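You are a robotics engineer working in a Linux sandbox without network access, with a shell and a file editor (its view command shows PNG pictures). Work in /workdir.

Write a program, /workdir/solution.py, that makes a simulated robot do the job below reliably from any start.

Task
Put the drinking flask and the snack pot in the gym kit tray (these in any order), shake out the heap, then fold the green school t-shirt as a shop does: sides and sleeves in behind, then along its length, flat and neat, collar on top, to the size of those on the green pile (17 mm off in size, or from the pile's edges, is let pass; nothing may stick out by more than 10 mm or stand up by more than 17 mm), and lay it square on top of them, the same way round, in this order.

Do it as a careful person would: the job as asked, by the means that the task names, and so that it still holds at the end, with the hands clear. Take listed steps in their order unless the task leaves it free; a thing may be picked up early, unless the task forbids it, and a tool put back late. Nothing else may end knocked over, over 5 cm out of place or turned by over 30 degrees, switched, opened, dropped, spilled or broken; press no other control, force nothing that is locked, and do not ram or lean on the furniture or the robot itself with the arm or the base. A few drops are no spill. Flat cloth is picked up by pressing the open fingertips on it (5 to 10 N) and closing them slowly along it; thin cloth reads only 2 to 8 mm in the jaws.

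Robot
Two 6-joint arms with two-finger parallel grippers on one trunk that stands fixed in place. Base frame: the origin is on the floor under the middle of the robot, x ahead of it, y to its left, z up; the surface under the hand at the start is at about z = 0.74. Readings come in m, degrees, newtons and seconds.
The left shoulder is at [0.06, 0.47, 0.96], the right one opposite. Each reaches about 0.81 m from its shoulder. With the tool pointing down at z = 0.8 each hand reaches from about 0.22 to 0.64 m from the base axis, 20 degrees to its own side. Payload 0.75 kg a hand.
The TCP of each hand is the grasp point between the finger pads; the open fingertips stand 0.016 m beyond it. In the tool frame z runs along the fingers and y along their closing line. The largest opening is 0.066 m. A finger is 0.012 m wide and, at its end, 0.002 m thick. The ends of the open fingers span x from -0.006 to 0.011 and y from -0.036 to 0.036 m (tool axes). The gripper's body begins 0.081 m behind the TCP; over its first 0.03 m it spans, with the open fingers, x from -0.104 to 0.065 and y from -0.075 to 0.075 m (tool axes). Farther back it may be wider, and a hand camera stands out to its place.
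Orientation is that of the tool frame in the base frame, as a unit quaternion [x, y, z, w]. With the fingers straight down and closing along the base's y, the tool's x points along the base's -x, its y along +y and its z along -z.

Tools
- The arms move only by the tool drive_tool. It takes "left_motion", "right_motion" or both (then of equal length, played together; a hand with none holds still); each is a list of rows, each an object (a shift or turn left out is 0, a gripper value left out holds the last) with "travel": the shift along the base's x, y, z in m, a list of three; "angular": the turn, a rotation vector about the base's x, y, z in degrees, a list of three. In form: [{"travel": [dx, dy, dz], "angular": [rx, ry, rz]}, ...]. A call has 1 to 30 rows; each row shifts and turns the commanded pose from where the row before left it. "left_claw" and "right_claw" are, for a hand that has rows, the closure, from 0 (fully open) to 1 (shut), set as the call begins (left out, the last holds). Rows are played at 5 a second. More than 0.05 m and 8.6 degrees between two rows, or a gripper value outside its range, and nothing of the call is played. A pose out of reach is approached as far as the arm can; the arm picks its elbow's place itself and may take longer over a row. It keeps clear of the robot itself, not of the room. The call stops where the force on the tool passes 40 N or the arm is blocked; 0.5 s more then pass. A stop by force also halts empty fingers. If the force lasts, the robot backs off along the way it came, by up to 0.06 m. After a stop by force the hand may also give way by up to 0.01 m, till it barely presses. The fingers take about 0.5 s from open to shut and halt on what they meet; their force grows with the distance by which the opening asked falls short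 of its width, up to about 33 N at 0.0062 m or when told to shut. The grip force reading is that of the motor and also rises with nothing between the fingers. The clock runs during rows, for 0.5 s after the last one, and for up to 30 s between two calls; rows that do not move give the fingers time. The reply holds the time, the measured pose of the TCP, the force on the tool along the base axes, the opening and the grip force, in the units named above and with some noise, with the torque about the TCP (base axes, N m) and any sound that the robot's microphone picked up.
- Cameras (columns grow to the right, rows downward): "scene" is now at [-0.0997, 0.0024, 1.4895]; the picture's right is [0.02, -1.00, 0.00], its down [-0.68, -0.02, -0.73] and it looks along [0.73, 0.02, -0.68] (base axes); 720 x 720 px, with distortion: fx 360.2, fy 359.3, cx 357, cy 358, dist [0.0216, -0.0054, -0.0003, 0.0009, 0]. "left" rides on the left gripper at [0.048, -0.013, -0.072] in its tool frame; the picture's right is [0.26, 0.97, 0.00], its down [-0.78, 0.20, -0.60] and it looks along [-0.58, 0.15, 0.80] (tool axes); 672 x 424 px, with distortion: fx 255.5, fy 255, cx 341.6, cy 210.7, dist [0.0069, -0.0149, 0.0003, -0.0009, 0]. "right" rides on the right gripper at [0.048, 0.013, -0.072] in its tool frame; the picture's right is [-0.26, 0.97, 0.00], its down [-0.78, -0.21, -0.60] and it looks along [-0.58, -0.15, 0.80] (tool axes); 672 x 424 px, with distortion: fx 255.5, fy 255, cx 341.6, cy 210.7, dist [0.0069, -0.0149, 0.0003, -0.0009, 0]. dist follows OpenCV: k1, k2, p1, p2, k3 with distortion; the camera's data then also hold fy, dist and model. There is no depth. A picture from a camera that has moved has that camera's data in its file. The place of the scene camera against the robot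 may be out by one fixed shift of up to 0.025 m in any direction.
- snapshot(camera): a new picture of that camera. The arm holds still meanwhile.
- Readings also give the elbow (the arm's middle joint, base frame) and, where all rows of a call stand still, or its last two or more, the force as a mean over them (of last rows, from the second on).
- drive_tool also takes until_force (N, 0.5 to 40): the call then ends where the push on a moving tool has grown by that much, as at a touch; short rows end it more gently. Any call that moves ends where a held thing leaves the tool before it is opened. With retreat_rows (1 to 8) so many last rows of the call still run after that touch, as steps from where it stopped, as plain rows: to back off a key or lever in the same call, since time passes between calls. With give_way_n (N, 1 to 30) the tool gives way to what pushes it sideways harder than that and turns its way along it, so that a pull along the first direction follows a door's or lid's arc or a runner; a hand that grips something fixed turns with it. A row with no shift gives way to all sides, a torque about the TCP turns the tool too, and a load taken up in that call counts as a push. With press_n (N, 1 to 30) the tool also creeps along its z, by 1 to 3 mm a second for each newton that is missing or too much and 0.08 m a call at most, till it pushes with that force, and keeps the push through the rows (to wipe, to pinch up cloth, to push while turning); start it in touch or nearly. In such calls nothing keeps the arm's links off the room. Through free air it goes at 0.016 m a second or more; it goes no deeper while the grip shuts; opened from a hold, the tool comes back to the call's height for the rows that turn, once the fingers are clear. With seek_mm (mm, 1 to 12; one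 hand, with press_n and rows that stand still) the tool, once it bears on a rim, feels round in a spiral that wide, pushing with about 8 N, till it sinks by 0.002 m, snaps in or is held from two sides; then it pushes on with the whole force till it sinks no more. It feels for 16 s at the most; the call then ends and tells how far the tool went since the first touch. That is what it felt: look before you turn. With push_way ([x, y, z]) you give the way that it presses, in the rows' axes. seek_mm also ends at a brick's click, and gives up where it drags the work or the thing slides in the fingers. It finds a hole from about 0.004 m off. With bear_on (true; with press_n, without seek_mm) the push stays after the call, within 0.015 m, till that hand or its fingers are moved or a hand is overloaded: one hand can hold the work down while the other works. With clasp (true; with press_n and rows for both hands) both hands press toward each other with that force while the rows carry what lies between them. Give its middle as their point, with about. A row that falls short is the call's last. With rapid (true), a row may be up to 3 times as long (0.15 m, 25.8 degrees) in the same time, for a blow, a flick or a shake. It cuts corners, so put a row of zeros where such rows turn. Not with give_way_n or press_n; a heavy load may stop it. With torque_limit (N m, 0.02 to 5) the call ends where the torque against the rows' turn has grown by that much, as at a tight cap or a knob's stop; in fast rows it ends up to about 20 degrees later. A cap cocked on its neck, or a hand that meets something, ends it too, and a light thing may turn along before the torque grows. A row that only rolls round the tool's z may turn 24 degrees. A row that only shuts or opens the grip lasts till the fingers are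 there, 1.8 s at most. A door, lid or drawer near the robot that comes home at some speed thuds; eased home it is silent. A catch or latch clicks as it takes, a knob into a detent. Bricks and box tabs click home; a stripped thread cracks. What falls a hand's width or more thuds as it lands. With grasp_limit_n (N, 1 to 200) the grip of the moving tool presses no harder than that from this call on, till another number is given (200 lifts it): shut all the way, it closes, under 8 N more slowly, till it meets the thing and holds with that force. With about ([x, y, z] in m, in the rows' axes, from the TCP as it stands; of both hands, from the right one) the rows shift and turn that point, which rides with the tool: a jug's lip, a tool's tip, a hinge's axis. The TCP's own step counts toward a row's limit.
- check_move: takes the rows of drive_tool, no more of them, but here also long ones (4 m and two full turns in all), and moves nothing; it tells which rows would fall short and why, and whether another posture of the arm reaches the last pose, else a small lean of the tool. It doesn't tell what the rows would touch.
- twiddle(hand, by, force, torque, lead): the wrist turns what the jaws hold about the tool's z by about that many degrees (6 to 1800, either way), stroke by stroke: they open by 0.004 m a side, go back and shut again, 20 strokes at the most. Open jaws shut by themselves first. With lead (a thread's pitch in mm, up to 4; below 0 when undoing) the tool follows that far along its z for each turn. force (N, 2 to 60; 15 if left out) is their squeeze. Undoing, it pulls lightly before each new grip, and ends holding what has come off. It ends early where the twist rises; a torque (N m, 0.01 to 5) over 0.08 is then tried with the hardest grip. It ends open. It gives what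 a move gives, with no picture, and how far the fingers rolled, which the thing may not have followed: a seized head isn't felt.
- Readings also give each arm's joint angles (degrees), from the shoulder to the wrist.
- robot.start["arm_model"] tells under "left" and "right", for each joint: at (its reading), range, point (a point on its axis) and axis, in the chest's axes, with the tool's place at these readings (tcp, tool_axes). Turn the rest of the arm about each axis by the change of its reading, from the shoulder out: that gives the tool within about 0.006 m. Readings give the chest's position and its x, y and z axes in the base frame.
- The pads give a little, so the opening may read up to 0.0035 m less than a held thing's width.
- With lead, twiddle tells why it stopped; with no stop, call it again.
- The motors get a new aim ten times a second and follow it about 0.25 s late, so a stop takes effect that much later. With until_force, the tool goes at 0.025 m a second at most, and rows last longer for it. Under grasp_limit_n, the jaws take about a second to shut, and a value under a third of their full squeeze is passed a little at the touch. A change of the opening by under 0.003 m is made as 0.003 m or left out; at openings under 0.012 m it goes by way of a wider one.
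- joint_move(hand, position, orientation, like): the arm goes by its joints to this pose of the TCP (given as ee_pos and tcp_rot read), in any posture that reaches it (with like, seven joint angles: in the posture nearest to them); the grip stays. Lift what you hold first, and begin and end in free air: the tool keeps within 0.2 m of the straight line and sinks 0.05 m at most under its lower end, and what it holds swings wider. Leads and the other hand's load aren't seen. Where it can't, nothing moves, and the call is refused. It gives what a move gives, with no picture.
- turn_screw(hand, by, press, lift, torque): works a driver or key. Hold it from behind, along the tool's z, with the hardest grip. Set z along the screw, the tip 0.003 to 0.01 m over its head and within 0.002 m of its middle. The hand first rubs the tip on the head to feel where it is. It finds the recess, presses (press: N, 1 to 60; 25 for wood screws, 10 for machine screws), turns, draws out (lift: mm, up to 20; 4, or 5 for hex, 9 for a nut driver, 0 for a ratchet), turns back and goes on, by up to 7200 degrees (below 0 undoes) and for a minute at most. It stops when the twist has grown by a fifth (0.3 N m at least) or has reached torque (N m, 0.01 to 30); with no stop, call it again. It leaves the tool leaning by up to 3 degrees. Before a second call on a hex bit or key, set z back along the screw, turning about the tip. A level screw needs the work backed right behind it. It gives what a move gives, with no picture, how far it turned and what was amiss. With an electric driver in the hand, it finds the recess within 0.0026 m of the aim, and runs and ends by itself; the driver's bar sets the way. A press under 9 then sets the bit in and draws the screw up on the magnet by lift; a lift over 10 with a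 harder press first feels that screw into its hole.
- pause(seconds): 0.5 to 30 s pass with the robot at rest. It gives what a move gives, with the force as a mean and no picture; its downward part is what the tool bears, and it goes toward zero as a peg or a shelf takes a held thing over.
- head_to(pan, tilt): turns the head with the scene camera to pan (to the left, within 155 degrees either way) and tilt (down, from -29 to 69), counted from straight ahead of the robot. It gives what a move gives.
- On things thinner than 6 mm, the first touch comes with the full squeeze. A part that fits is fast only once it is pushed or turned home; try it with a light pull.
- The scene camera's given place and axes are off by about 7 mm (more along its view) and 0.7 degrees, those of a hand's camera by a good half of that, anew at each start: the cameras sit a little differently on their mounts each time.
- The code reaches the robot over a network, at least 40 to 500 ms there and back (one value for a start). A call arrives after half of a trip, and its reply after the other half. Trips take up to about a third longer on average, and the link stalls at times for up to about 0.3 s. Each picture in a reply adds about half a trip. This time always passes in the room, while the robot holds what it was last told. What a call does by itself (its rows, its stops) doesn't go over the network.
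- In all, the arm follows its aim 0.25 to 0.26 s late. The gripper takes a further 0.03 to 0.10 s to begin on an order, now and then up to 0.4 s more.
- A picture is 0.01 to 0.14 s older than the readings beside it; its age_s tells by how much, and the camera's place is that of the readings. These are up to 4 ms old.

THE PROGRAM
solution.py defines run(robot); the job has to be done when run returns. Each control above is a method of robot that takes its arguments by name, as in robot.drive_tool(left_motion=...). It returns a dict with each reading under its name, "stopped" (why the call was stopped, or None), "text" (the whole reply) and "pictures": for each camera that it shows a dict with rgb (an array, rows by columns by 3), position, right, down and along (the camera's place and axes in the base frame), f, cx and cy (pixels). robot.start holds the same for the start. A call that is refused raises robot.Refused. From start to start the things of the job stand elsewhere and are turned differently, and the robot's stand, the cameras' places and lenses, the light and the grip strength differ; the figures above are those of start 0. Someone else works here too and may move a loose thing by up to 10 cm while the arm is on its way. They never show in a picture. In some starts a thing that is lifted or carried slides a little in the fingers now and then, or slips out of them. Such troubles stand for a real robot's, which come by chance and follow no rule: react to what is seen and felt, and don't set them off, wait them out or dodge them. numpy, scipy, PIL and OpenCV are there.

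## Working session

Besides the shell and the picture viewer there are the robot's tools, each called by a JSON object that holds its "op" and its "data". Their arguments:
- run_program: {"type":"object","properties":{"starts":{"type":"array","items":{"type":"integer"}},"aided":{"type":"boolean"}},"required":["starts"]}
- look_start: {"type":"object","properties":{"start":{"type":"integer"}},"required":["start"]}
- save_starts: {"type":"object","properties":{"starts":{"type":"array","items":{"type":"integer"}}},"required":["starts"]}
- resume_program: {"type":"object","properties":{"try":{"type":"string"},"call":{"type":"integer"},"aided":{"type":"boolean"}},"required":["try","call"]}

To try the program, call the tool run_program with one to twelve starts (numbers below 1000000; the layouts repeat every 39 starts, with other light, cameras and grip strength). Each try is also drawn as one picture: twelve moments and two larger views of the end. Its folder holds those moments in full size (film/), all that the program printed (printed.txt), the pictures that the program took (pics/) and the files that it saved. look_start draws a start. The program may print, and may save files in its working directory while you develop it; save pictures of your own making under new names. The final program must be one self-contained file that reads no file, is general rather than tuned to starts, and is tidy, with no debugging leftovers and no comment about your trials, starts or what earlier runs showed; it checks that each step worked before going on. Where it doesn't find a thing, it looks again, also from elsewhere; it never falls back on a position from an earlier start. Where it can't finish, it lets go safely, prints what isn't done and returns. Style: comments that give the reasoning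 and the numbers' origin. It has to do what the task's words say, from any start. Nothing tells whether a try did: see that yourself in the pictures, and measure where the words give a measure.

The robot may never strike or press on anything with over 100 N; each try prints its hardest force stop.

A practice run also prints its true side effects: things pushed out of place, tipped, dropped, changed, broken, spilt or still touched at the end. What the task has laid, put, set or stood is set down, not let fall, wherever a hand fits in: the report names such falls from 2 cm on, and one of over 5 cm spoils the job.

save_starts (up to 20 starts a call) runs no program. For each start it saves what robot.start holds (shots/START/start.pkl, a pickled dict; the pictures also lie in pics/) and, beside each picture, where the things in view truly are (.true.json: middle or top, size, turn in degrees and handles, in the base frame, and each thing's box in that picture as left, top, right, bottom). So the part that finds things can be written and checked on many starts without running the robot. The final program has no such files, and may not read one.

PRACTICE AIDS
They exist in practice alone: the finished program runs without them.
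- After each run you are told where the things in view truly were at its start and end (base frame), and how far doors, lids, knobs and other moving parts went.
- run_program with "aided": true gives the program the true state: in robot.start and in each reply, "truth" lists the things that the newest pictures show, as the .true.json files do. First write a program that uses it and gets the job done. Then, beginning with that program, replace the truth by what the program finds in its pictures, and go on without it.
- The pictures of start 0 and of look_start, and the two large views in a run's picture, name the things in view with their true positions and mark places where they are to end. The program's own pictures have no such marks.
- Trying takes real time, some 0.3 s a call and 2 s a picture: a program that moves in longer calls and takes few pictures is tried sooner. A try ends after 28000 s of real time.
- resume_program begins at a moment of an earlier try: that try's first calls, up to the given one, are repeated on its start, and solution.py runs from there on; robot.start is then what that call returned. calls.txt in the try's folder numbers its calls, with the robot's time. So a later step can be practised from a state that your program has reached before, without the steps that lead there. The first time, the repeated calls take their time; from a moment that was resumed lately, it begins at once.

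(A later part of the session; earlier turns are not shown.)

View /tmp/p.png

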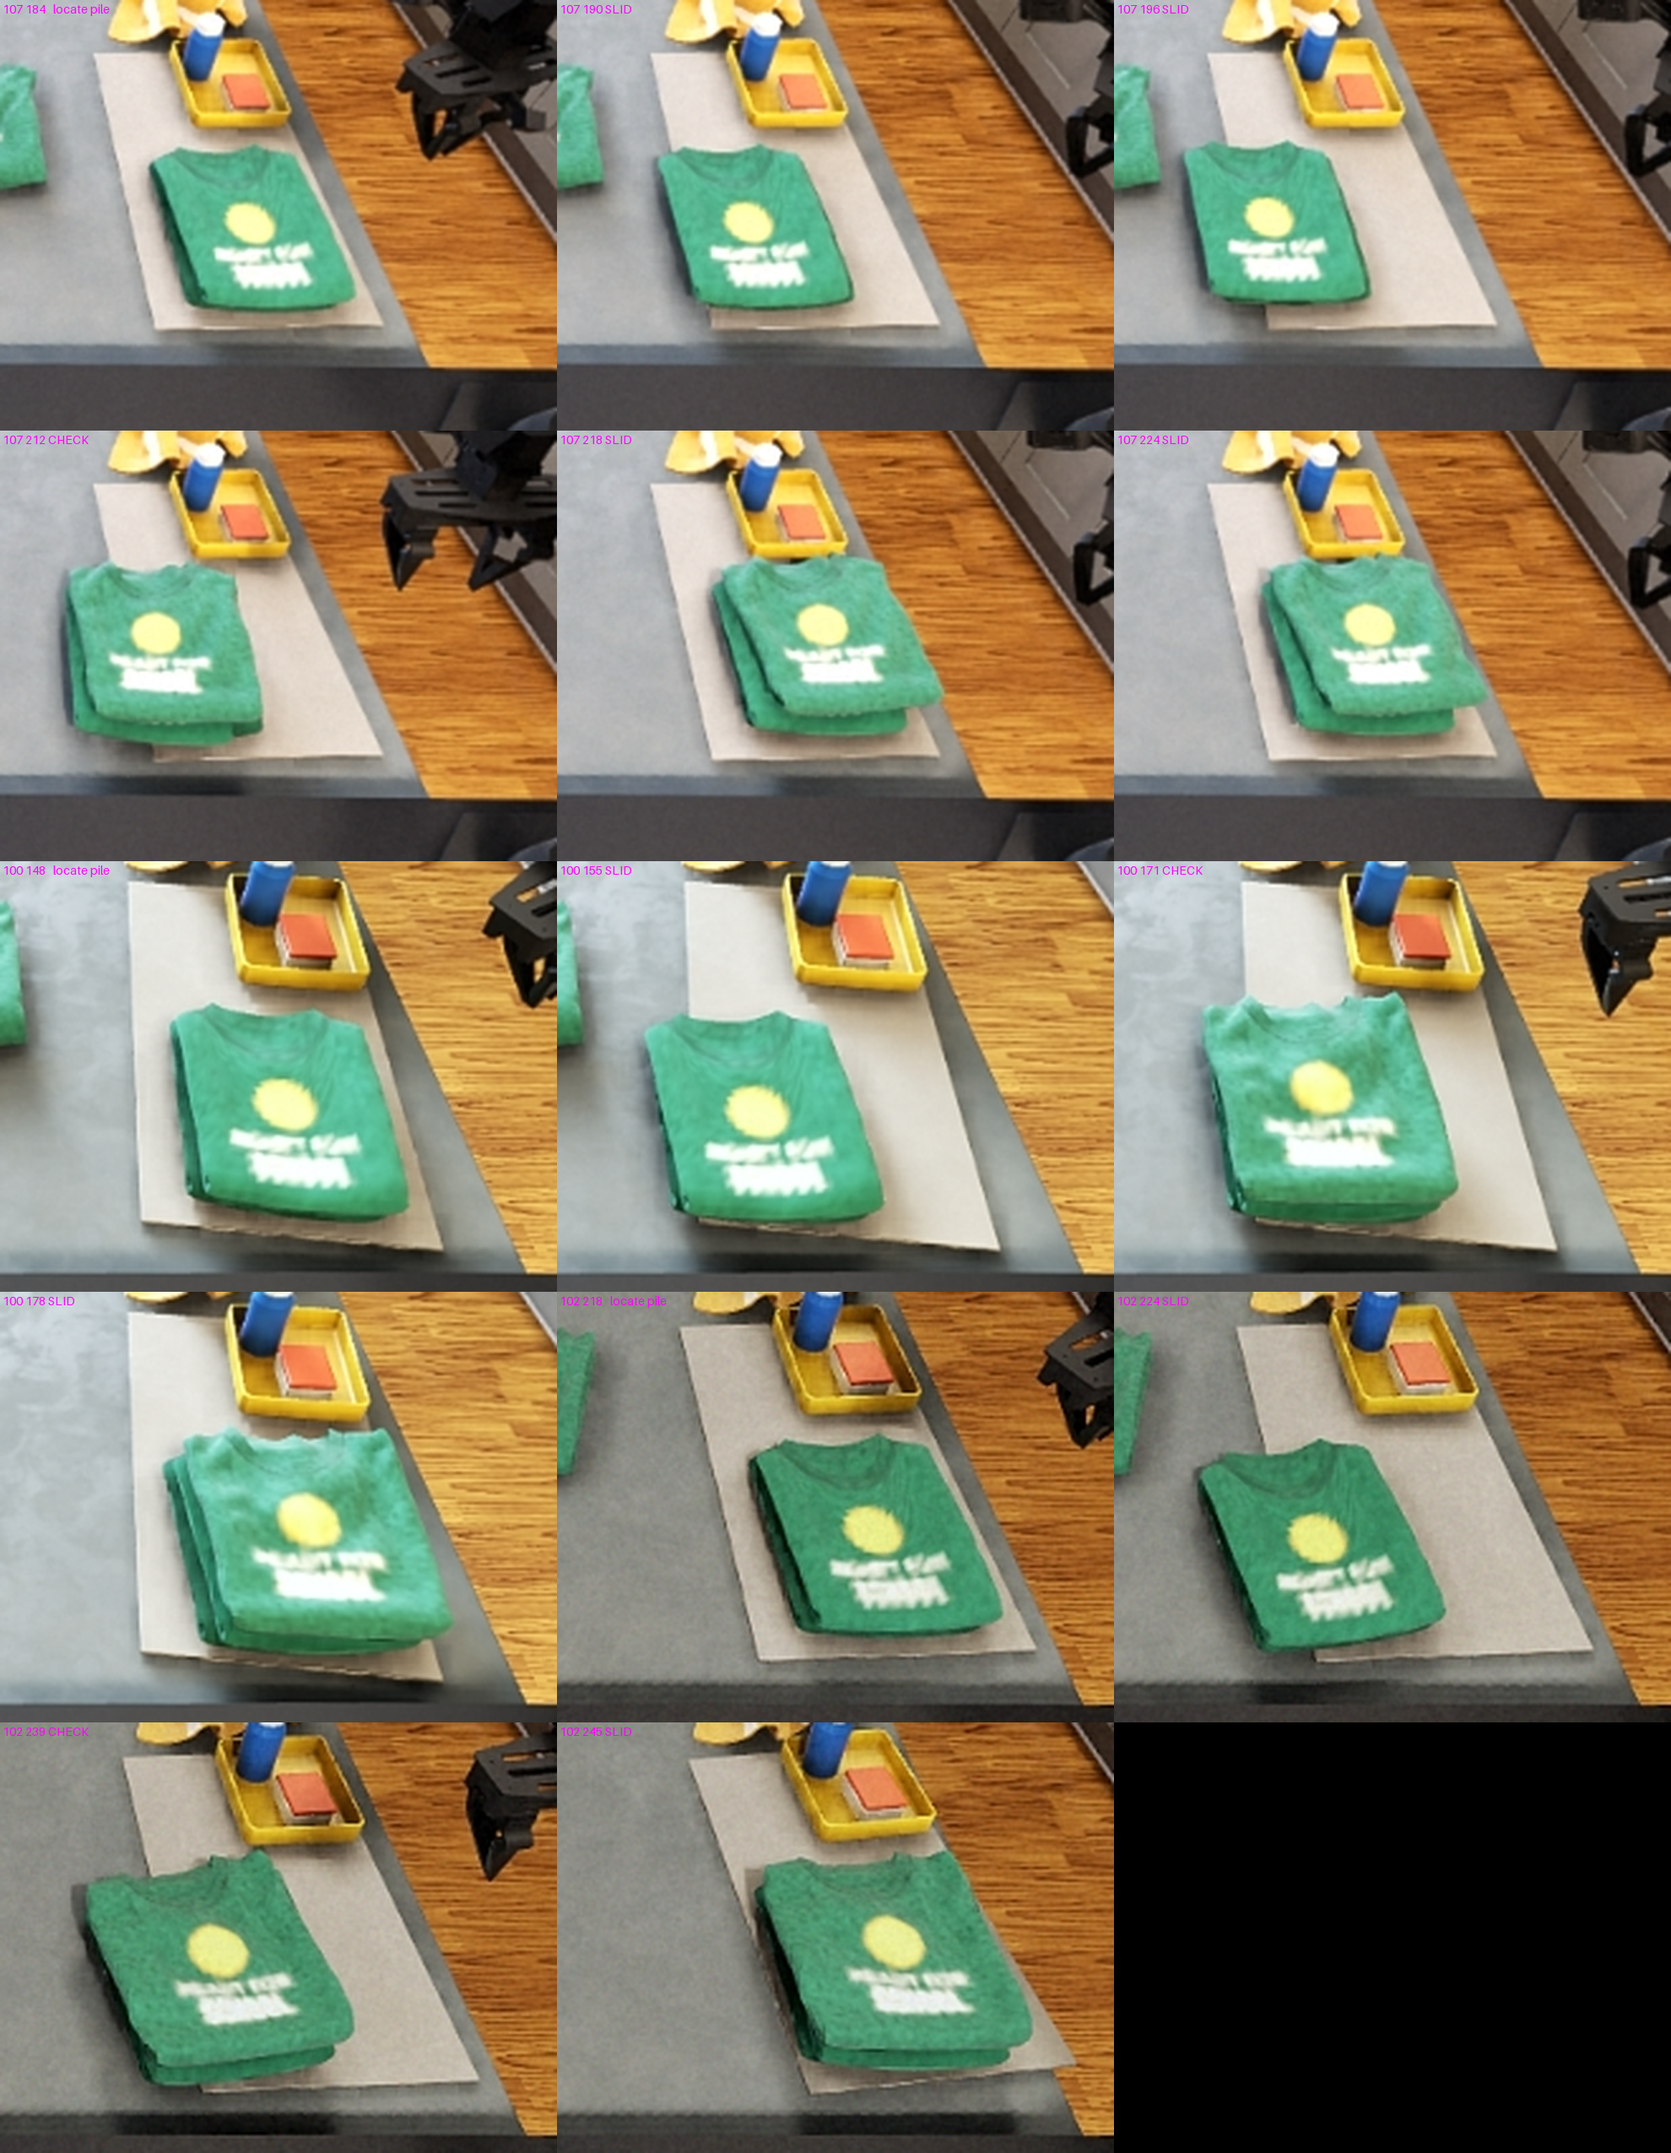

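```bash
cd /workdir/dev; ls; wc -l *.py; cat build.sh b.sh; cat things.py bench.py
```

```text
b.sh
bench.py
build.sh
cam.py
camera.py
cloth.py
debug.py
e1.py
e2.py
fake.py
fold.py
handle.py
job.py
lg.sh
lib0.py
m1.py
mont.py
motion.py
off.py
old
pile.py
sheet.py
stow.py
t_cal.py
t_col.py
t_th.py
things.py
unfold.py
variant.txt
   131 bench.py
    23 cam.py
   107 camera.py
   221 cloth.py
    74 debug.py
    26 e1.py
    21 e2.py
    24 fake.py
   194 fold.py
   165 handle.py
    77 job.py
   141 lib0.py
     2 m1.py
     9 mont.py
   203 motion.py
    27 off.py
   137 pile.py
    11 sheet.py
   124 stow.py
    25 t_cal.py
    29 t_col.py
    22 t_th.py
   117 things.py
   121 unfold.py
  2031 total
#!/bin/sh
# usage: build.sh part part ...
cd /workdir; : > solution.py
for p in "$@"; do cat dev/$p.py >> solution.py; done
python3 -m py_compile solution.py && rm -rf __pycache__
#!/bin/sh
/workdir/dev/build.sh motion camera things bench stow cloth handle unfold fold pile job debug "$@"


# ----------------------------------------------------------------------------------------------
# Finding the solid things
# ----------------------------------------------------------------------------------------------
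TABLE_X, TABLE_Y = (0.215, 0.90), (-0.42, 0.52)         # where the middle of a thing can lie
BOARD = 0.006                                           # the board that all but the heap stand on
POT_LONG, POT_WIDE, POT_TALL = 0.064, 0.050, 0.033
FLASK_WIDE, FLASK_TALL, FLASK_BLUE = 0.043, 0.103, 0.068   # blue up to its white cap
TRAY_LONG, TRAY_WIDE, TRAY_TALL, TRAY_FLOOR = 0.150, 0.130, 0.030, 0.004
PILE_LONG, PILE_WIDE, PILE_TALL = 0.214, 0.176, 0.042
PILE_TOP = BOARD + PILE_TALL


def ramp(values, low, high):
    return np.clip((values - low) / (high - low), 0, 1)


def largest_part(mask):
    parts = ndimage.label(ndimage.binary_closing(mask, iterations=2))[0]
    return parts == 1 + np.argmax(np.bincount(parts.ravel(), minlength=2)[1:])


def colours(view, balance):
    """Hue (degrees), saturation and brightness, after the table's grey has been made neutral."""
    rgb = cv2.GaussianBlur(view.rgb.astype(np.float32), (0, 0), 0.6) * np.float32(balance.mean() / balance)
    return np.moveaxis(cv2.cvtColor(rgb + 3, cv2.COLOR_RGB2HSV), -1, 0)


def table_grey(view):
    """The median colour of the pale, bare table."""
    x, y = np.meshgrid(np.linspace(0.25, 0.85, 40), np.linspace(-0.12, 0.48, 40))
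    rgb = view.sample(view.rgb, np.stack([x, y, np.full_like(x, TABLE)], -1)).reshape(-1, 3).astype(float)
    bare = rgb.min(1) > np.maximum(0.7 * rgb.max(1), 50)
    return np.median(rgb[bare] if bare.any() else rgb, axis=0)


def bleached(balance):
    """Whether the light is so strong that the table comes out plain white."""
    return balance.min() > 250


def likeness(view, balance, hues, least_saturation, least_chroma):
    """From 0 to 1, how well each pixel fits this colour."""
    hue, saturation, brightness = colours(view, balance)
    hue = hue - 10 * ramp(brightness, 220, 255)     # overexposed, the warm colours turn yellower,
    saturation = saturation * (1 + 1.5 * ramp(brightness, 250, 257) * bleached(balance))    # and all pale
    off = np.abs(wrap(hue - sum(hues) / 2)) - (hues[1] - hues[0]) / 2
    return (ramp(-off, -4, 4) * ramp(saturation, least_saturation - 0.08, least_saturation + 0.08)
            * ramp(saturation * brightness, least_chroma * 0.8, least_chroma * 1.2)).astype(np.float32)


# Hues, least saturation and least chroma, each about halfway between the thing and the board.
BLUE, ORANGE, YELLOW = ((198, 250), 0.42, 15), ((-5, 25), 0.25, 66), ((28, 70), 0.25, 70)
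GREEN = ((105, 186), 0.25, 3)       # overexposed, it turns cyan


def box(long, wide, low, high, radius=0.0):
    return np.array([[*(np.sign(way(angle)) * (long / 2 - radius, wide / 2 - radius) + way(angle) * radius), z]
                     for angle in range(15, 360, 30) for z in (low, high)])


def placed(shape, pose):
    """The points of a shape at the pose (x, y, yaw in degrees), standing on the board."""
    return Rotation.from_euler("z", pose[2], degrees=True).apply(shape) + at(pose, BOARD)


ROUND = np.array([way(angle) * FLASK_WIDE / 2 for angle in range(0, 360, 20)])
SHAPES = {
    "pot": (ORANGE, box(POT_LONG, POT_WIDE, POT_TALL - 0.006, POT_TALL)),
    "flask": (BLUE, np.array([[*rim, z] for rim in ROUND for z in (0, FLASK_BLUE)])),
    "tray": (YELLOW, box(TRAY_LONG, TRAY_WIDE, 0, TRAY_TALL, 0.015)),
    "pile": (GREEN, np.array([[x, y * side, z] for side in (1, -1) for z in (0.012, PILE_TALL - 0.002)
                              for x, y in ((0.102, 0.05), (0.085, 0.088), (-0.092, 0.084), (-0.105, 0.04))])),
}


def outline_fit(view, like, shape, pose, margin):
    """The colour's step across the shape's outline, `margin` pixels to either side, from 0 to 1."""
    hull = cv2.convexHull(view.pixel(placed(shape, pose)).astype(np.float32))[:, 0].astype(float)
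    edges = np.roll(hull, -1, 0) - hull
    lengths = np.linalg.norm(edges, axis=1) + 1e-9
    normals = np.c_[edges[:, 1], -edges[:, 0]] / lengths[:, None]
    spots = hull[:, None] + edges[:, None] * ((np.arange(16) + 0.5) / 16)[:, None]
    offsets = np.array([-1, -0.5, 0.5, 1])
    points = spots + normals[:, None] * offsets[:, None, None, None] * margin
    seen = ndimage.map_coordinates(like, [points[..., 1], points[..., 0]], order=1).mean(2)
    return -np.sign(offsets) @ seen @ lengths / lengths.sum() / 2


def locate(view, balance, name, near, within):
    """The best pose (x, y, yaw) of the named thing around `near`, and how well it fits."""
    colour, shape = SHAPES[name]
    like = likeness(view, balance, *colour)
    cell = 0.004
    x, y = np.meshgrid(np.arange(*TABLE_X, cell), np.arange(*TABLE_Y, cell), indexing="ij")
    plan = view.sample(like, np.stack([x, y, np.full_like(x, TABLE + BOARD + shape[:, 2].mean())], -1))
    # Patches of the thing's size that are full of its colour, with little of it around.
    size = max(int(np.ptp(shape[:, 1]) / cell), 3)
    fill = ndimage.uniform_filter(plan, size) - 0.5 * ndimage.uniform_filter(plan, 2 * size)
    fill[np.hypot(x - near[0], y - near[1]) > within] = -1
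    peaks = np.argwhere(fill == ndimage.maximum_filter(fill, size // 2))
    spots = [(x[i, j], y[i, j]) for i, j in sorted(peaks, key=lambda peak: -fill[tuple(peak)])[:3]]
    per_metre = view.focal[0] / np.linalg.norm(at(spots[0], 0) - view.place)
    yaws = (0,) if name == "flask" else range(-75, 91, 15)
    poses = [np.array([spot[0] + ahead, spot[1], yaw])
             for spot in spots for yaw in yaws for ahead in (-0.012, 0, 0.012)]
    for margin in (0.012, 0.004):
        def misfit(pose):
            # Past the table's edge, the wooden floor would pass for orange.
            return -outline_fit(view, like, shape, pose, margin * per_metre) * (pose[1] > TABLE_Y[0])
        fits = [optimize.minimize(misfit, pose, method="Nelder-Mead", options={
            "initial_simplex": np.vstack([pose, pose + np.diag([margin / 2, margin / 2, 4])]),
            "xatol": 0.05, "fatol": 3e-4, "maxfev": 120}) for pose in sorted(poses, key=misfit)[:4]]
        poses = [fit.x for fit in fits]
    best = min(fits, key=lambda fit: fit.fun)
    return np.array([*best.x[:2], wrap(best.x[2], 180)]), -best.fun


# ----------------------------------------------------------------------------------------------
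# The robot at its table
# ----------------------------------------------------------------------------------------------
PARK = {"left": at((0.33, 0.40), 0.22), "right": at((0.33, -0.42), 0.22)}   # hides nothing from the head
BOARD_SIDE = ((0.52, -0.28), 0.28)      # where the right hand can work: middle and radius
PILE_SIDE = ((0.38, -0.31), 0.15)       # its near part, away from the heap of the same green
FOUND = 0.35                            # least outline fit; things in full view reach 0.5 to 0.9


def closure(opening):
    return 1 - min(opening / 0.066, 1)


class Bench(Arms):
    """The arms together with the head camera, which is calibrated on their own fingertips."""

    def __init__(self, robot):
        super().__init__(robot)
        self.fix, self.balance = np.zeros(6), np.ones(3)       # the head camera's error and colour cast
        self.mount, self.hand_balance = 0.0, np.ones(3)         # the same for the right hand's camera
        self.pile = self.pile_home = None       # its pose now, and before the robot has pushed it

    def look(self):
        return View(self.picture("scene"), self.fix)

    def lag(self, hand):
        """How far the soft arm rests from its command."""
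        return self.tip(hand) - self.aim[hand][0]

    def go(self, paths, **options):
        """A move that has to arrive."""
        stop = self.move(paths, **options)
        if stop:
            raise Trouble(f"a move was stopped: {stop}")

    def spot(self, hand):
        return self.tip(hand)[:2]

    def span(self):
        return np.linalg.norm(self.spot("left") - self.spot("right"))

    def press(self, hands, force, rows, **options):
        """Feels down for what is below. The command creeps on under the tips, by 1 mm for 1.2 N."""
        stop = self.move({hand: [(None, None)] for hand in hands}, rows=[rows],
                         press_n=force, push_way=[0, 0, -1], **options)
        for hand in hands:
            self.aim[hand] = (np.r_[self.aim[hand][0][:2], self.tip(hand)[2] - force / 1200], self.aim[hand][1])
        return stop

    def grip(self, hands, opening, rows=4):
        """The rows move by a hair: in still ones the robot waits up to 5 s on fingers that creep."""
        return self.move({hand: [(self.aim[hand][0] - UP * 0.0011 * (1 - row % 2), None) for row in range(rows)]
                          for hand in hands}, claw=closure(opening))

    def park(self, hands=HANDS):
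        """Straight up off whatever is below, then aside. The way point between them makes a wrist that
        is wound up by half a turn or more go back the way it came."""
        paths = {}
        for hand in hands:
            tip, turn = self.aim[hand]
            above, (_, _, roll, _, spin) = at(tip, max(tip[2] - TABLE, 0.14)), posture(hand, tip, turn)
            unwound = turn * Rotation.from_euler("z", -(roll + spin) / 2, degrees=True)
            paths[hand] = [(above, None), ((above + PARK[hand]) / 2, blend(unwound, tool(), 0.25)), (PARK[hand], tool())]
        self.go(paths, claw=0)

    def calibrate(self):
        """The head camera's data are out by up to 5 cm on the table. The fingertips, held just over
        its bare parts, near and far, tie the picture to the arms."""
        self.reply = self.robot.head_to(pan=0, tilt=45)
        stations = [{"left": (0.29, 0.37), "right": (0.28, -0.10)}, {"left": (0.56, 0.38), "right": (0.47, -0.12)}]
        facing = tool(0, -15)       # leant towards the head, the fingers are seen at full length
        shots = []
        for aside in (0, 0.02, -0.02):
            for station in stations:
                self.go({hand: [(at(self.aim[hand][0], max(self.aim[hand][0][2] - TABLE, 0.15)), None),
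                                (at(np.add(xy, (-abs(aside), aside)), 0.15), facing),
                                (at(np.add(xy, (-abs(aside), aside)), 0.02), None)]
                         for hand, xy in station.items()}, claw=0)
                picture = self.picture("scene")
                shots += [(hand, View(picture), self.tip(hand), self.turn(hand), self.opening(hand)) for hand in HANDS]
            sightings = see_fingertips(shots)
            if len(sightings) >= 4:
                fix, offset, misses = fit_camera(picture, sightings)
                if np.sum(misses < 2) >= 4:
                    self.fix, self.offset, self.balance = fix, offset, table_grey(View(picture, fix))
                    close = self.hand_view()
                    self.hand_balance = table_grey(close)
                    self.mount = finger_gap_offset(close, self.tip("right"), self.turn("right"))
                    for hand in HANDS:
                        self.aim[hand] = (self.aim[hand][0] + offset[hand], self.aim[hand][1])
                    return
        raise Trouble("the head camera does not find the fingertips")

    def hand_view(self):
        """From the right hand. Its camera sits up to a centimetre off its given place."""
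        return View(self.picture("right"), np.r_[self.offset["right"] - self.turn("right").apply((0, self.mount, 0)), 0, 0, 0])

    def find(self, name, view=None, near=BOARD_SIDE, least=FOUND):
        """The pose of a solid thing. What the head misses, hidden or washed out by the light, the right
        hand's camera looks for too. Then the arms move, and both look again."""
        for station in (at((0.50, -0.28), 0.17), PARK["right"], at((0.46, -0.15), 0.2), None):
            view = view or self.look()
            pose, fit = locate(view, self.balance, name, *near)
            if fit > (FOUND if bleached(self.balance) else least):
                return pose
            close = self.hand_view()
            pose, fit = locate(close, self.hand_balance, name, *near)
            if fit > FOUND:
                # That camera's aim is out by some degrees; the tray, seen by both, tells how much.
                (here, first), (there, second) = (locate(*camera, "tray", *BOARD_SIDE)
                                                  for camera in ((view, self.balance), (close, self.hand_balance)))
                agreed = min(first, second) > FOUND and np.linalg.norm(here[:2] - there[:2]) < 0.04
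                return pose + (here - there) * agreed
            if station is not None:
                self.go({hand: [(self.aim[hand][0] + UP * 0.05, None), end]
                         for hand, end in zip(HANDS, ((PARK["left"], tool()), (station, tool(0, 10))))})
            view, near = None, BOARD_SIDE
        raise Trouble(f"the {name} is not to be seen")

    def see_from_hand(self, colour, around):
        """Where the right hand's camera sees the middle of this colour, near the point `around` and on
        its level; None if it doesn't. The patch's hull counts, as a highlight leaves a hole in it."""
        view = self.hand_view()
        ground = (np.asarray(around) + np.c_[square(0.06, 0.002), np.zeros(61 * 61)]).reshape(61, 61, 3)
        patch = largest_part(view.sample(likeness(view, self.hand_balance, *colour), ground) > 0.3)
        if patch.sum() < 60:
            return None
        hull = cv2.moments(cv2.convexHull(np.float32(ground[patch, :2] * 1000)))
        return np.array([hull["m10"], hull["m01"]]) / hull["m00"] / 1000
```

```bash
cd /workdir/dev; cat pile.py job.py
```

```text
# ----------------------------------------------------------------------------------------------
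# Onto the pile
# ----------------------------------------------------------------------------------------------
BOARD_LEFT = -0.165         # y of the board's left edge
MEETING = -0.212            # y of the pile's middle at which both hands work on it, clear of the tray
CHEST = 0.025               # the height of the folded shirt's chest over what it lies on


def push_pile(bench, aside):
    """The right hand's open fingertips push the pile so far to the left. They have to pass over the
    board and under the upper shirt, so they feel for the ground first."""
    # The pile squares itself to the two tips, which are some degrees off their reading. So they are
    # turned against the turn that it has taken so far.
    yaw, push = bench.pile_home[2] - np.clip(bench.pile[2] - bench.pile_home[2], -10, 10), np.array([0, np.sign(aside)])
    turn = tool(yaw + 90, 25, bearing(push))        # leant, the fingers keep off the shirts on top
    start = bench.pile[:2] + (0.005, 0) - push * (PACKET_WIDE / 2 + FINGER_EDGE + 0.024)
    back = -turn.apply(UP)
    bench.go({"right": [(at(bench.aim["right"][0], max(bench.aim["right"][0][2] - TABLE, 0.16)), None),
                        (at(start, 0.015) + back * 0.14, turn), (at(start, 0.015), None)]}, claw=0)
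    bench.press(["right"], 3, rows=10)
    # Drawing in towards its shoulder, the arm sinks by 5 mm more than it does reaching out.
    height = bench.tip("right")[2] - TABLE + (0.016 if aside > 0 else 0.021) - (BOARD if start[1] < BOARD_LEFT else 0)
    bench.move({"right": [(at(start, height + 0.02), None), (at(start, height), None),
                          (at(start + push * (abs(aside) + 0.024), height), None), (None, None)]}, speed=0.06)
    off = at(bench.aim["right"][0][:2] - push * 0.02, height)
    bench.go({"right": [(off, None), (off + back * 0.15, None), (PARK["right"] + (0, -0.1, 0), tool(40))]})


def slide_pile(bench, y):
    """Its outline changes with a third shirt on it, so the print on top tells how far it has gone."""
    give = 0.008        # of the cloth and the soft arm; it grows by what a push has fallen short
    for attempt in range(5):
        aside = y - bench.pile[1]
        if abs(aside) < 0.018:
            return
        to_print = see_pile(bench, PILE_TOP + CHEST / 2)[1] - bench.pile
        push_pile(bench, aside + np.sign(aside) * give)
        bench.pile = bench.pile + (0, aside / 2, 0)     # the middle of where it may be now
        bench.pile = see_pile(bench, PILE_TOP + CHEST / 2)[1] - to_print
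        log('SLID', np.round(bench.pile, 3), 'to', round(y, 3), 'home', np.round(bench.pile_home, 3)); pile_truth('  ')  #dbg
        give = np.clip(give + (y - bench.pile[1]) * np.sign(aside) / 2, 0, 0.025)
    raise Trouble("the pile does not slide")


def draw_pile_near(bench):
    """The left arm is too short for the pile, so the pile comes some way to meet it."""
    bench.pile = bench.find("pile", near=(bench.pile, 0.13))
    if bench.pile_home is None:
        bench.pile_home = bench.pile
    slide_pile(bench, MEETING)


def push_pile_back(bench):
    if bench.pile_home is not None:
        slide_pile(bench, bench.pile_home[1])


def see_packet(bench):
    """Checks the folded shirt. Returns its picture, the pose of its crease, and how far ahead of
    its middle and to the left of it the sun lies."""
    cloth = see_shirt(bench, 0.012)
    pose, length, widths = cloth.oblong(0)
    sun = see_sun(cloth.view, bench.balance, on_shirt(pose, (length - 0.105, 0)), CHEST)
    log('PACKET', np.round(pose, 3), round(length, 3), np.round(widths, 3), 'sun', sun is not None and np.round(in_shirt(pose, sun) - (length, 0), 3), len(cloth.print), 'bulge', round(cloth.bulge(pose, length), 4))  #dbg
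    if sun is None or abs(in_shirt(pose, sun)[1]) > 0.025:
        raise Trouble("the chest does not lie on top")
    # The raised crease makes it seem 8 mm shorter, and its rounded sides 3 mm wider than it is.
    # A sleeve that sticks out by 10 mm bulges by half of that from the line fitted through it.
    if (abs(length + 0.008 - PACKET_LONG) > 0.02 or np.abs(widths - 0.003 - PACKET_WIDE).max() > 0.02
            or cloth.bulge(pose, length) > 0.005):
        raise Trouble("the length is not folded neatly")
    return cloth, pose, in_shirt(pose, sun) - (length / 2, 0)


def grips_pose(bench):
    """Midway between the hands, and the bearing square to them."""
    left, right = bench.spot("left"), bench.spot("right")
    return np.r_[(left + right) / 2, bearing(left - right) - 90]


def lay_on_pile(bench):
    """Both hands draw the folded shirt onto the pile by the corners of its crease, where all layers are
    joined. Its open end trails, so no flap can fall out. Returns the pose that its print should have."""
    see_packet(bench)
    draw_pile_near(bench)
    cloth, pose, (ahead, aside) = see_packet(bench)
    below = see_pile(bench, PILE_TOP)[1]
    # With sun over sun the collars agree; what the length is off is shared between both ends. The pile's
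    # own suns lie 3.5 mm ahead of its middle. Let go, the shirt settles by 3 mm and 1.5 degrees to the left.
    goal = np.r_[on_shirt(below, (0.7 * (ahead - 0.0035), aside - 0.003)), below[2]]
    take_hold(bench, corner_grips(cloth, pose, 0.007), 0.06)
    start = grips_pose(bench)
    sun_held = np.array([0.068, aside - in_shirt(pose, start)[1]])      # seen from the grips
    end = np.r_[on_shirt(goal, -sun_held), goal[2] + start[2] - pose[2] - 1.5]
    log('END', 'below', np.round(below, 3), 'goal', np.round(goal, 3), 'end', np.round(end, 3), 'span', round(bench.span(), 3), 'skew', round(start[2] - pose[2], 1))  #dbg

    def follow(stations, span, speed, lags=dict.fromkeys(HANDS, 0)):
        """Stations are (middle, yaw, height). The left hand leans the more, which keeps its camera off the print."""
        carry(bench, {hand: [(at(xy + way(yaw + 90) * span / 2 * SIDE[hand], height) - lags[hand],
                              corner_turn(hand, yaw, 26 + 4 * SIDE[hand])) for xy, yaw, height in stations]
                      for hand in HANDS}, speed=speed)

    # Held taut, it swings round its open end to beyond the pile, and comes over the far edge askew to miss the tray.
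    over, askew = PILE_TOP + 0.045, 42 - end[2]
    follow([(start[:2], start[2], 0.04), (start[:2] + (0.015, -0.07), start[2] + 22, over),
            (on_shirt(end, (0.18, -0.01)), 42, over), (on_shirt(end, (0.12, -0.015)), end[2] + askew * 0.57, over - 0.005),
            (on_shirt(end, (0.065, -0.008)), end[2] + askew * 0.18, over - 0.012),
            (on_shirt(end, (0.025, -0.005)), end[2], PILE_TOP + 0.024)], bench.span() + 0.008, 0.09)
    for attempt in range(2):
        # The camera's error is the same for both suns. Cloth can be drawn, but hardly pushed, and any
        # strain that is left in the arms would jerk it aside when the fingers open.
        held = grips_pose(bench)
        sun = see_sun(bench.look(), bench.balance, on_shirt(held, sun_held), PILE_TOP + CHEST)
        if sun is None:
            sun = on_shirt(held, sun_held)
        sun_held, (ahead, left) = in_shirt(held, sun), -in_shirt(goal, sun)
        log('STEER', round(ahead, 4), round(left, 4), round(end[2] - held[2], 1), 'held', np.round(sun_held, 3))  #dbg
        if attempt and ahead > -0.005 and abs(left) < 0.005:
            break
        middle = sun + turned(held[:2] - sun, end[2] - held[2]) + turned((min(ahead + 0.001, 0), left), goal[2])
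        follow([(middle, end[2], PILE_TOP + 0.017)], bench.span() - 0.004, 0.05, {hand: bench.lag(hand) for hand in HANDS})
    let_go(bench, HANDS, 0.022)
    bench.go({hand: [(bench.aim[hand][0] + np.r_[way(end[2] + 135 * SIDE[hand]) * 0.035, rise], None) for rise in (0.008, 0.08)]
              for hand in HANDS}, speed=0.1)
    bench.park()
    return goal


def check_on_pile(bench, goal):
    """Print up, square, and nothing hanging over. The pile's own foot seems to stick out by 2 to 3 cm
    on the two sides that face the head."""
    top, found = see_pile(bench, PILE_TOP + CHEST)
    outline = in_shirt(bench.pile, top.outline)
    beyond = np.r_[outline.max(0), -outline.min(0)] - np.tile((PACKET_LONG, PACKET_WIDE), 2) / 2 - (0, 0.02, 0.03, 0)
    log('CHECK', 'print', len(top.print), np.round(in_shirt(goal, found), 3), round(found[2] - goal[2], 1), 'beyond', np.round(beyond, 3)); pile_truth('LAID')  #dbg
    if np.abs(in_shirt(goal, found)).max() > 0.015 or abs(found[2] - goal[2]) > 12 or beyond.max() > 0.018:
        raise Trouble("the shirt does not lie square on the pile")


# ----------------------------------------------------------------------------------------------
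# The job
# ----------------------------------------------------------------------------------------------
def lay_aside(bench):
    """An empty hand makes way. Whatever cloth is held comes down on the bare table and is let go."""
    held = holding(bench)
    if len(held) == 1:
        bench.park([OTHER[held[0]]])
    if held:
        shift = np.array([0, max(-0.08 - min(bench.spot(hand)[1] for hand in held), 0), 0])
        ends = {hand: np.clip(bench.tip(hand) + shift, (0.28, -1, TABLE + 0.1), (0.55, 0.42, 2)) for hand in held}
        bench.move({hand: [(at(bench.tip(hand), end[2] - TABLE), None), (end, None),
                           aloft(hand, end[:2], 0.055, yaw_of(bench.wish[hand]))] for hand, end in ends.items()})
    let_go(bench, HANDS)
    bench.park()


def fetch(bench):
    """If the shirt lies on the pile or elsewhere beyond the left hand, the right one brings it back."""
    try:
        cloth, floor = see_shirt(bench, 0.012), 0.01
        if loose_ends(cloth):
            return
        spot = from_plan(np.unravel_index(np.argmin(cloth.outside), cloth.mask.shape))      # deepest in the cloth
    except Trouble:
        spot, floor = bench.pile[:2], PILE_TOP + 0.015
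    press_on(bench, {"right": (spot, pinch_turn("right", spot, outwards("right", spot)))}, 0.05, floor, 5)
    if shut(bench, ["right"], rows=6):
        carry(bench, {"right": [aloft("right", xy, height) for xy, height in
                                ((spot, 0.15), (spot, 0.56), ((0.38, 0.08), 0.56), ((0.42, 0.08), 0.06))]})
    lay_aside(bench)


def fold_shirt(bench):
    """Cloth that has gone wrong is hard to put right in place, so any failure leads back to a heap."""
    for attempt in range(5):
        try:
            if attempt:
                lay_aside(bench)
                fetch(bench)
            bench.pile = bench.find("pile", near=PILE_SIDE)
            push_pile_back(bench)
            pickle.dump(bench.pile, open('pile.pkl', 'wb'))  #dbg
            hands = shake_out(bench)
            second_side(bench, *first_side(bench, *hands))
            fold_length(bench, *turn_strip(bench, hands[1]))
            check_on_pile(bench, lay_on_pile(bench))
            return
        except Trouble as trouble:
            print(f"The fold has failed: {trouble}.")
            log('TROUBLE', trouble)  #dbg
            if bench.reply['clock'] > 480: raise  #dbg
    raise Trouble("the shirt would not fold")


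def run(robot):
    bench = Bench(robot)
    steps = [("calibrate the head camera", Bench.calibrate),
             ("put the flask and the snack pot in the tray", stow),
             ("shake out the shirt, fold it and lay it on the pile", fold_shirt),
             ("push the pile back to its place", push_pile_back)]
    for number, (_, step) in enumerate(steps):
        try:
            step(bench)
            pickle.dump((bench.fix, bench.offset, bench.balance, bench.hand_balance, bench.mount), open('cal.pkl', 'wb'))  #dbg
        except Trouble as trouble:
            print(f"Stopped, as {trouble}. Not done: " + "; ".join(task for task, _ in steps[number:]) + ".")
            try:
                lay_aside(bench)
                push_pile_back(bench)
            except Trouble as further:
                print(f"The table is not left in order, as {further}.")
            return
    inspect(bench)  #dbg
    print("Done.")
```

```bash
cd /workdir/dev; cat stow.py; cat /tmp/t/ed.py; cat off.py
```

```text
# ----------------------------------------------------------------------------------------------
# The flask and the pot go in the tray
# ----------------------------------------------------------------------------------------------
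# For each thing: its width in the jaws, the height of the grip, the height of its colour's top, how far
# it can slide down in the fingers and still be held, and its place in the tray (ahead, left). So
# staggered, the two leave room for the open fingers and neither hides the other from the head. The
# flask is held above its middle, where it hangs upright even if it turns between the pads.
STOWED = {"pot": (POT_WIDE, 0.024, POT_TALL, 0.022, (-0.028, -0.013)),
          "flask": (FLASK_WIDE, 0.071, FLASK_BLUE, 0.048, (0.039, 0.029))}
STOW_LEAN = 22          # lifts the far side of the gripper's body over the flask
OVER_ALL = 0.15         # fingertips this high clear the flask and hide nothing below from the head
RISING_LAG = 0.017      # a rising arm comes to rest about this much below its command
GLIMPSED = 0.15         # least outline fit of a thing that is tipped or half hidden


def turned(offset, yaw):
    return offset[0] * way(yaw) + offset[1] * way(yaw + 90)


def in_tray(pose, tray):
    ahead, left = turned(pose[:2] - tray[:2], -tray[2])
    return abs(ahead) < TRAY_LONG / 2 and abs(left) < TRAY_WIDE / 2


def stow(bench, hand="right"):
    """Ends only when both are seen in the tray, with the hand away."""
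    for attempt in range(8):
        bench.park()
        view = bench.look()
        tray = bench.find("tray", view)
        poses = {name: bench.find(name, view, least=GLIMPSED) for name in STOWED}
        left_out = [name for name in STOWED if not in_tray(poses[name], tray)]
        if not left_out:
            return
        for name in left_out:
            taken = take(bench, hand, name, poses[name])
            if taken:
                set_down(bench, hand, name, *taken)
            back = bench.tip(hand) - bench.turn(hand).apply(UP) * 0.08
            bench.go({hand: [(back, None), (at(back, OVER_ALL + RISING_LAG), None)]}, claw=None if taken else 0)
            if not taken:
                break
    raise Trouble("the flask and the pot are not both in the tray")


def take(bench, hand, name, pose):
    """Grips the thing and returns its pose and the tray's, or None. Someone may move them meanwhile, so
    the head looks again when the hand is above the thing, and the hand's camera just before the grip."""
    width, grip_height, top, _, _ = STOWED[name]
    doubted = False
    for attempt in range(5):
        yaw = outwards(hand, pose) if name == "flask" else pose[2]
        turn = within_reach(hand, at(pose, 0.06), tool(yaw, STOW_LEAN))
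        if turn is None:
            raise Trouble(f"the {name} is out of reach")
        along, across = turn.apply(UP), turn.apply((0, 1, 0))
        tip = at(pose, BOARD + grip_height) + along * TCP_TO_TIP
        above = tip + along * (TABLE + OVER_ALL - tip[2]) / along[2]
        bench.go({hand: [(above, turn)]}, claw=0)
        view = bench.look()
        before, pose, tray = pose, bench.find(name, view, least=GLIMPSED), bench.find("tray", view)
        if (np.linalg.norm(pose[:2] - before[:2]) > 0.012 or not np.allclose(bench.aim[hand][0], above)
                or name == "pot" and abs(wrap(pose[2] - yaw, 180)) > 10):
            continue
        close = tip + along * (TABLE + BOARD + top + 0.018 - tip[2]) / along[2] + np.r_[pose[:2] - before[:2], 0]
        if bench.move({hand: [(close - bench.lag(hand) * (1, 1, 0), None)]}, speed=0.15):
            return None
        seen = bench.see_from_hand(SHAPES[name][0], at(pose, BOARD + top - 0.005))
        if seen is None:
            return None
        apart = turned(seen - pose[:2], -yaw)
        log('APART', name, np.round(apart, 4))  #dbg
        if doubted or np.all(np.abs(apart) < (0.02, 0.015)):
            break
        doubted = True
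    else:
        return None
    # The fingers pass the thing by 8 mm a side. Across them both cameras are good to 4 mm; along them
    # the hand's is out by up to 10 mm.
    pose = np.r_[seen - turned(np.clip(apart * (1, 0.5), (-0.01, -0.004), (0.01, 0.004)), yaw), pose[2]]
    tip[:2] += pose[:2] - before[:2]
    aside = across * ((tip - bench.tip(hand)) @ across)
    stop = bench.move({hand: [(bench.aim[hand][0] + aside, None), (tip - bench.lag(hand) * (1, 1, 0), None)]}, speed=0.08)
    off = bench.tip(hand) - tip
    if stop or off[2] > 0.012 or abs(off @ across) > 0.008:       # a finger has landed on it
        return None
    bench.grip([hand], 0, rows=6)
    return (pose, tray) if abs(bench.opening(hand) - width) < 0.007 else None


def set_down(bench, hand, name, pose, tray):
    """Carries the held thing over the wall, high enough even if it slides, and stands it in its place."""
    width, _, top, slide, place = STOWED[name]
    gripped, turn, lift = bench.tip(hand), bench.aim[hand][1], TRAY_TALL + slide + 0.005

    def lost(path, speed=0.12):
        """After any other stop it is still held, and has to be set down before the fingers open."""
        return bench.move({hand: path}, speed=speed) and bench.opening(hand) < width - 0.02

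    if lost([(gripped + UP * (lift + RISING_LAG), None)]):
        return
    high = gripped[2] + lift - bench.lag(hand)[2]
    for attempt in range(3):
        if name == "pot":
            turn = Rotation.from_euler("z", tray[2] - yaw_of(turn), degrees=True) * turn
        spot = tray[:2] + turned(place, tray[2]) + gripped[:2] - pose[:2]
        if lost([(np.r_[bench.aim[hand][0][:2], high], None), (np.r_[spot, high], turn)]):
            return
        # The hand hides much of the tray now, so only a clear sight of it elsewhere counts.
        seen, fit = locate(bench.look(), bench.balance, "tray", tray, 0.13)
        if fit < FOUND or np.linalg.norm(seen[:2] - tray[:2]) < 0.012:
            break
        tray = seen
    # How low it hangs is not known, so it goes down by feel from where it could first touch.
    if lost([(np.r_[spot, gripped[2] + TRAY_FLOOR + slide], None)], 0.08):
        return
    for attempt in range(5):
        before = bench.tip(hand)[2]
        bench.press([hand], 3, rows=8)
        if before - bench.tip(hand)[2] < 0.004 or bench.tip(hand)[2] < gripped[2] + TRAY_FLOOR + 0.002:
            break
    bench.grip([hand], width + 0.013)
def sub(f,a,b,n=1):
    f='/workdir/dev/'+f; s=open(f).read(); assert s.count(a)>=1,(f,a); open(f,'w').write(s.replace(a,b) if n==0 else s.replace(a,b,n))
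def between(f,a,b,new):
    f='/workdir/dev/'+f; s=open(f).read(); i=s.index(a); j=s.index(b,i) if b else len(s); open(f,'w').write(s[:i]+new+s[j:])
"""Offline helpers: load the build's namespace and a run's pictures."""
import sys,os,json,pickle,glob
import numpy as np, cv2
from PIL import Image, ImageDraw
sys.path.insert(0,'/workdir/dev')
from mont import mont
def load(*parts):
    ns={}
    exec(compile(''.join(open(f'/workdir/dev/{p}.py').read() for p in parts),'build','exec'),ns); return ns
def picture(path):
    d=json.load(open(path[:-4]+'.json')); d['rgb']=np.array(Image.open(path).convert('RGB')); return d
def rundir(run,start): return glob.glob(f'/workdir/runs/{int(run):03d}_start{start}')[0]
def cal(d): return pickle.load(open(d+'/cal.pkl','rb'))
def plan(ns,view,x=(0.19,0.80),y=(-0.45,0.5),h=0.005,px=0.001,grid=0.05):
    """top view, x up, y left"""
    xs=np.arange(x[1],x[0],-px); ys=np.arange(y[1],y[0],-px)
    X,Y=np.meshgrid(xs,ys,indexing='ij')
    pix=view.pixel(np.stack([X,Y,np.full_like(X,.74+h)],-1)).astype(np.float32)
    im=Image.fromarray(cv2.remap(view.rgb,pix[...,0],pix[...,1],cv2.INTER_CUBIC)); d=ImageDraw.Draw(im)
    to=lambda p:((y[1]-p[1])/px,(x[1]-p[0])/px)
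    if grid:
        for gx in np.arange(np.ceil(x[0]/grid)*grid,x[1],grid):
            for gy in np.arange(np.ceil(y[0]/grid)*grid,y[1],grid):
                u,v=to((gx,gy)); d.ellipse((u-1,v-1,u+1,v+1),fill=(255,0,0))
            d.text((2,to((gx,0))[1]-5),'%.2f'%gx,fill=(255,255,0))
        for gy in np.arange(np.ceil(y[0]/grid/2)*grid*2,y[1],grid*2): d.text((to((0,gy))[0]-10,im.height-12),'%.1f'%gy,fill=(255,255,0))
    return im,d,to
```

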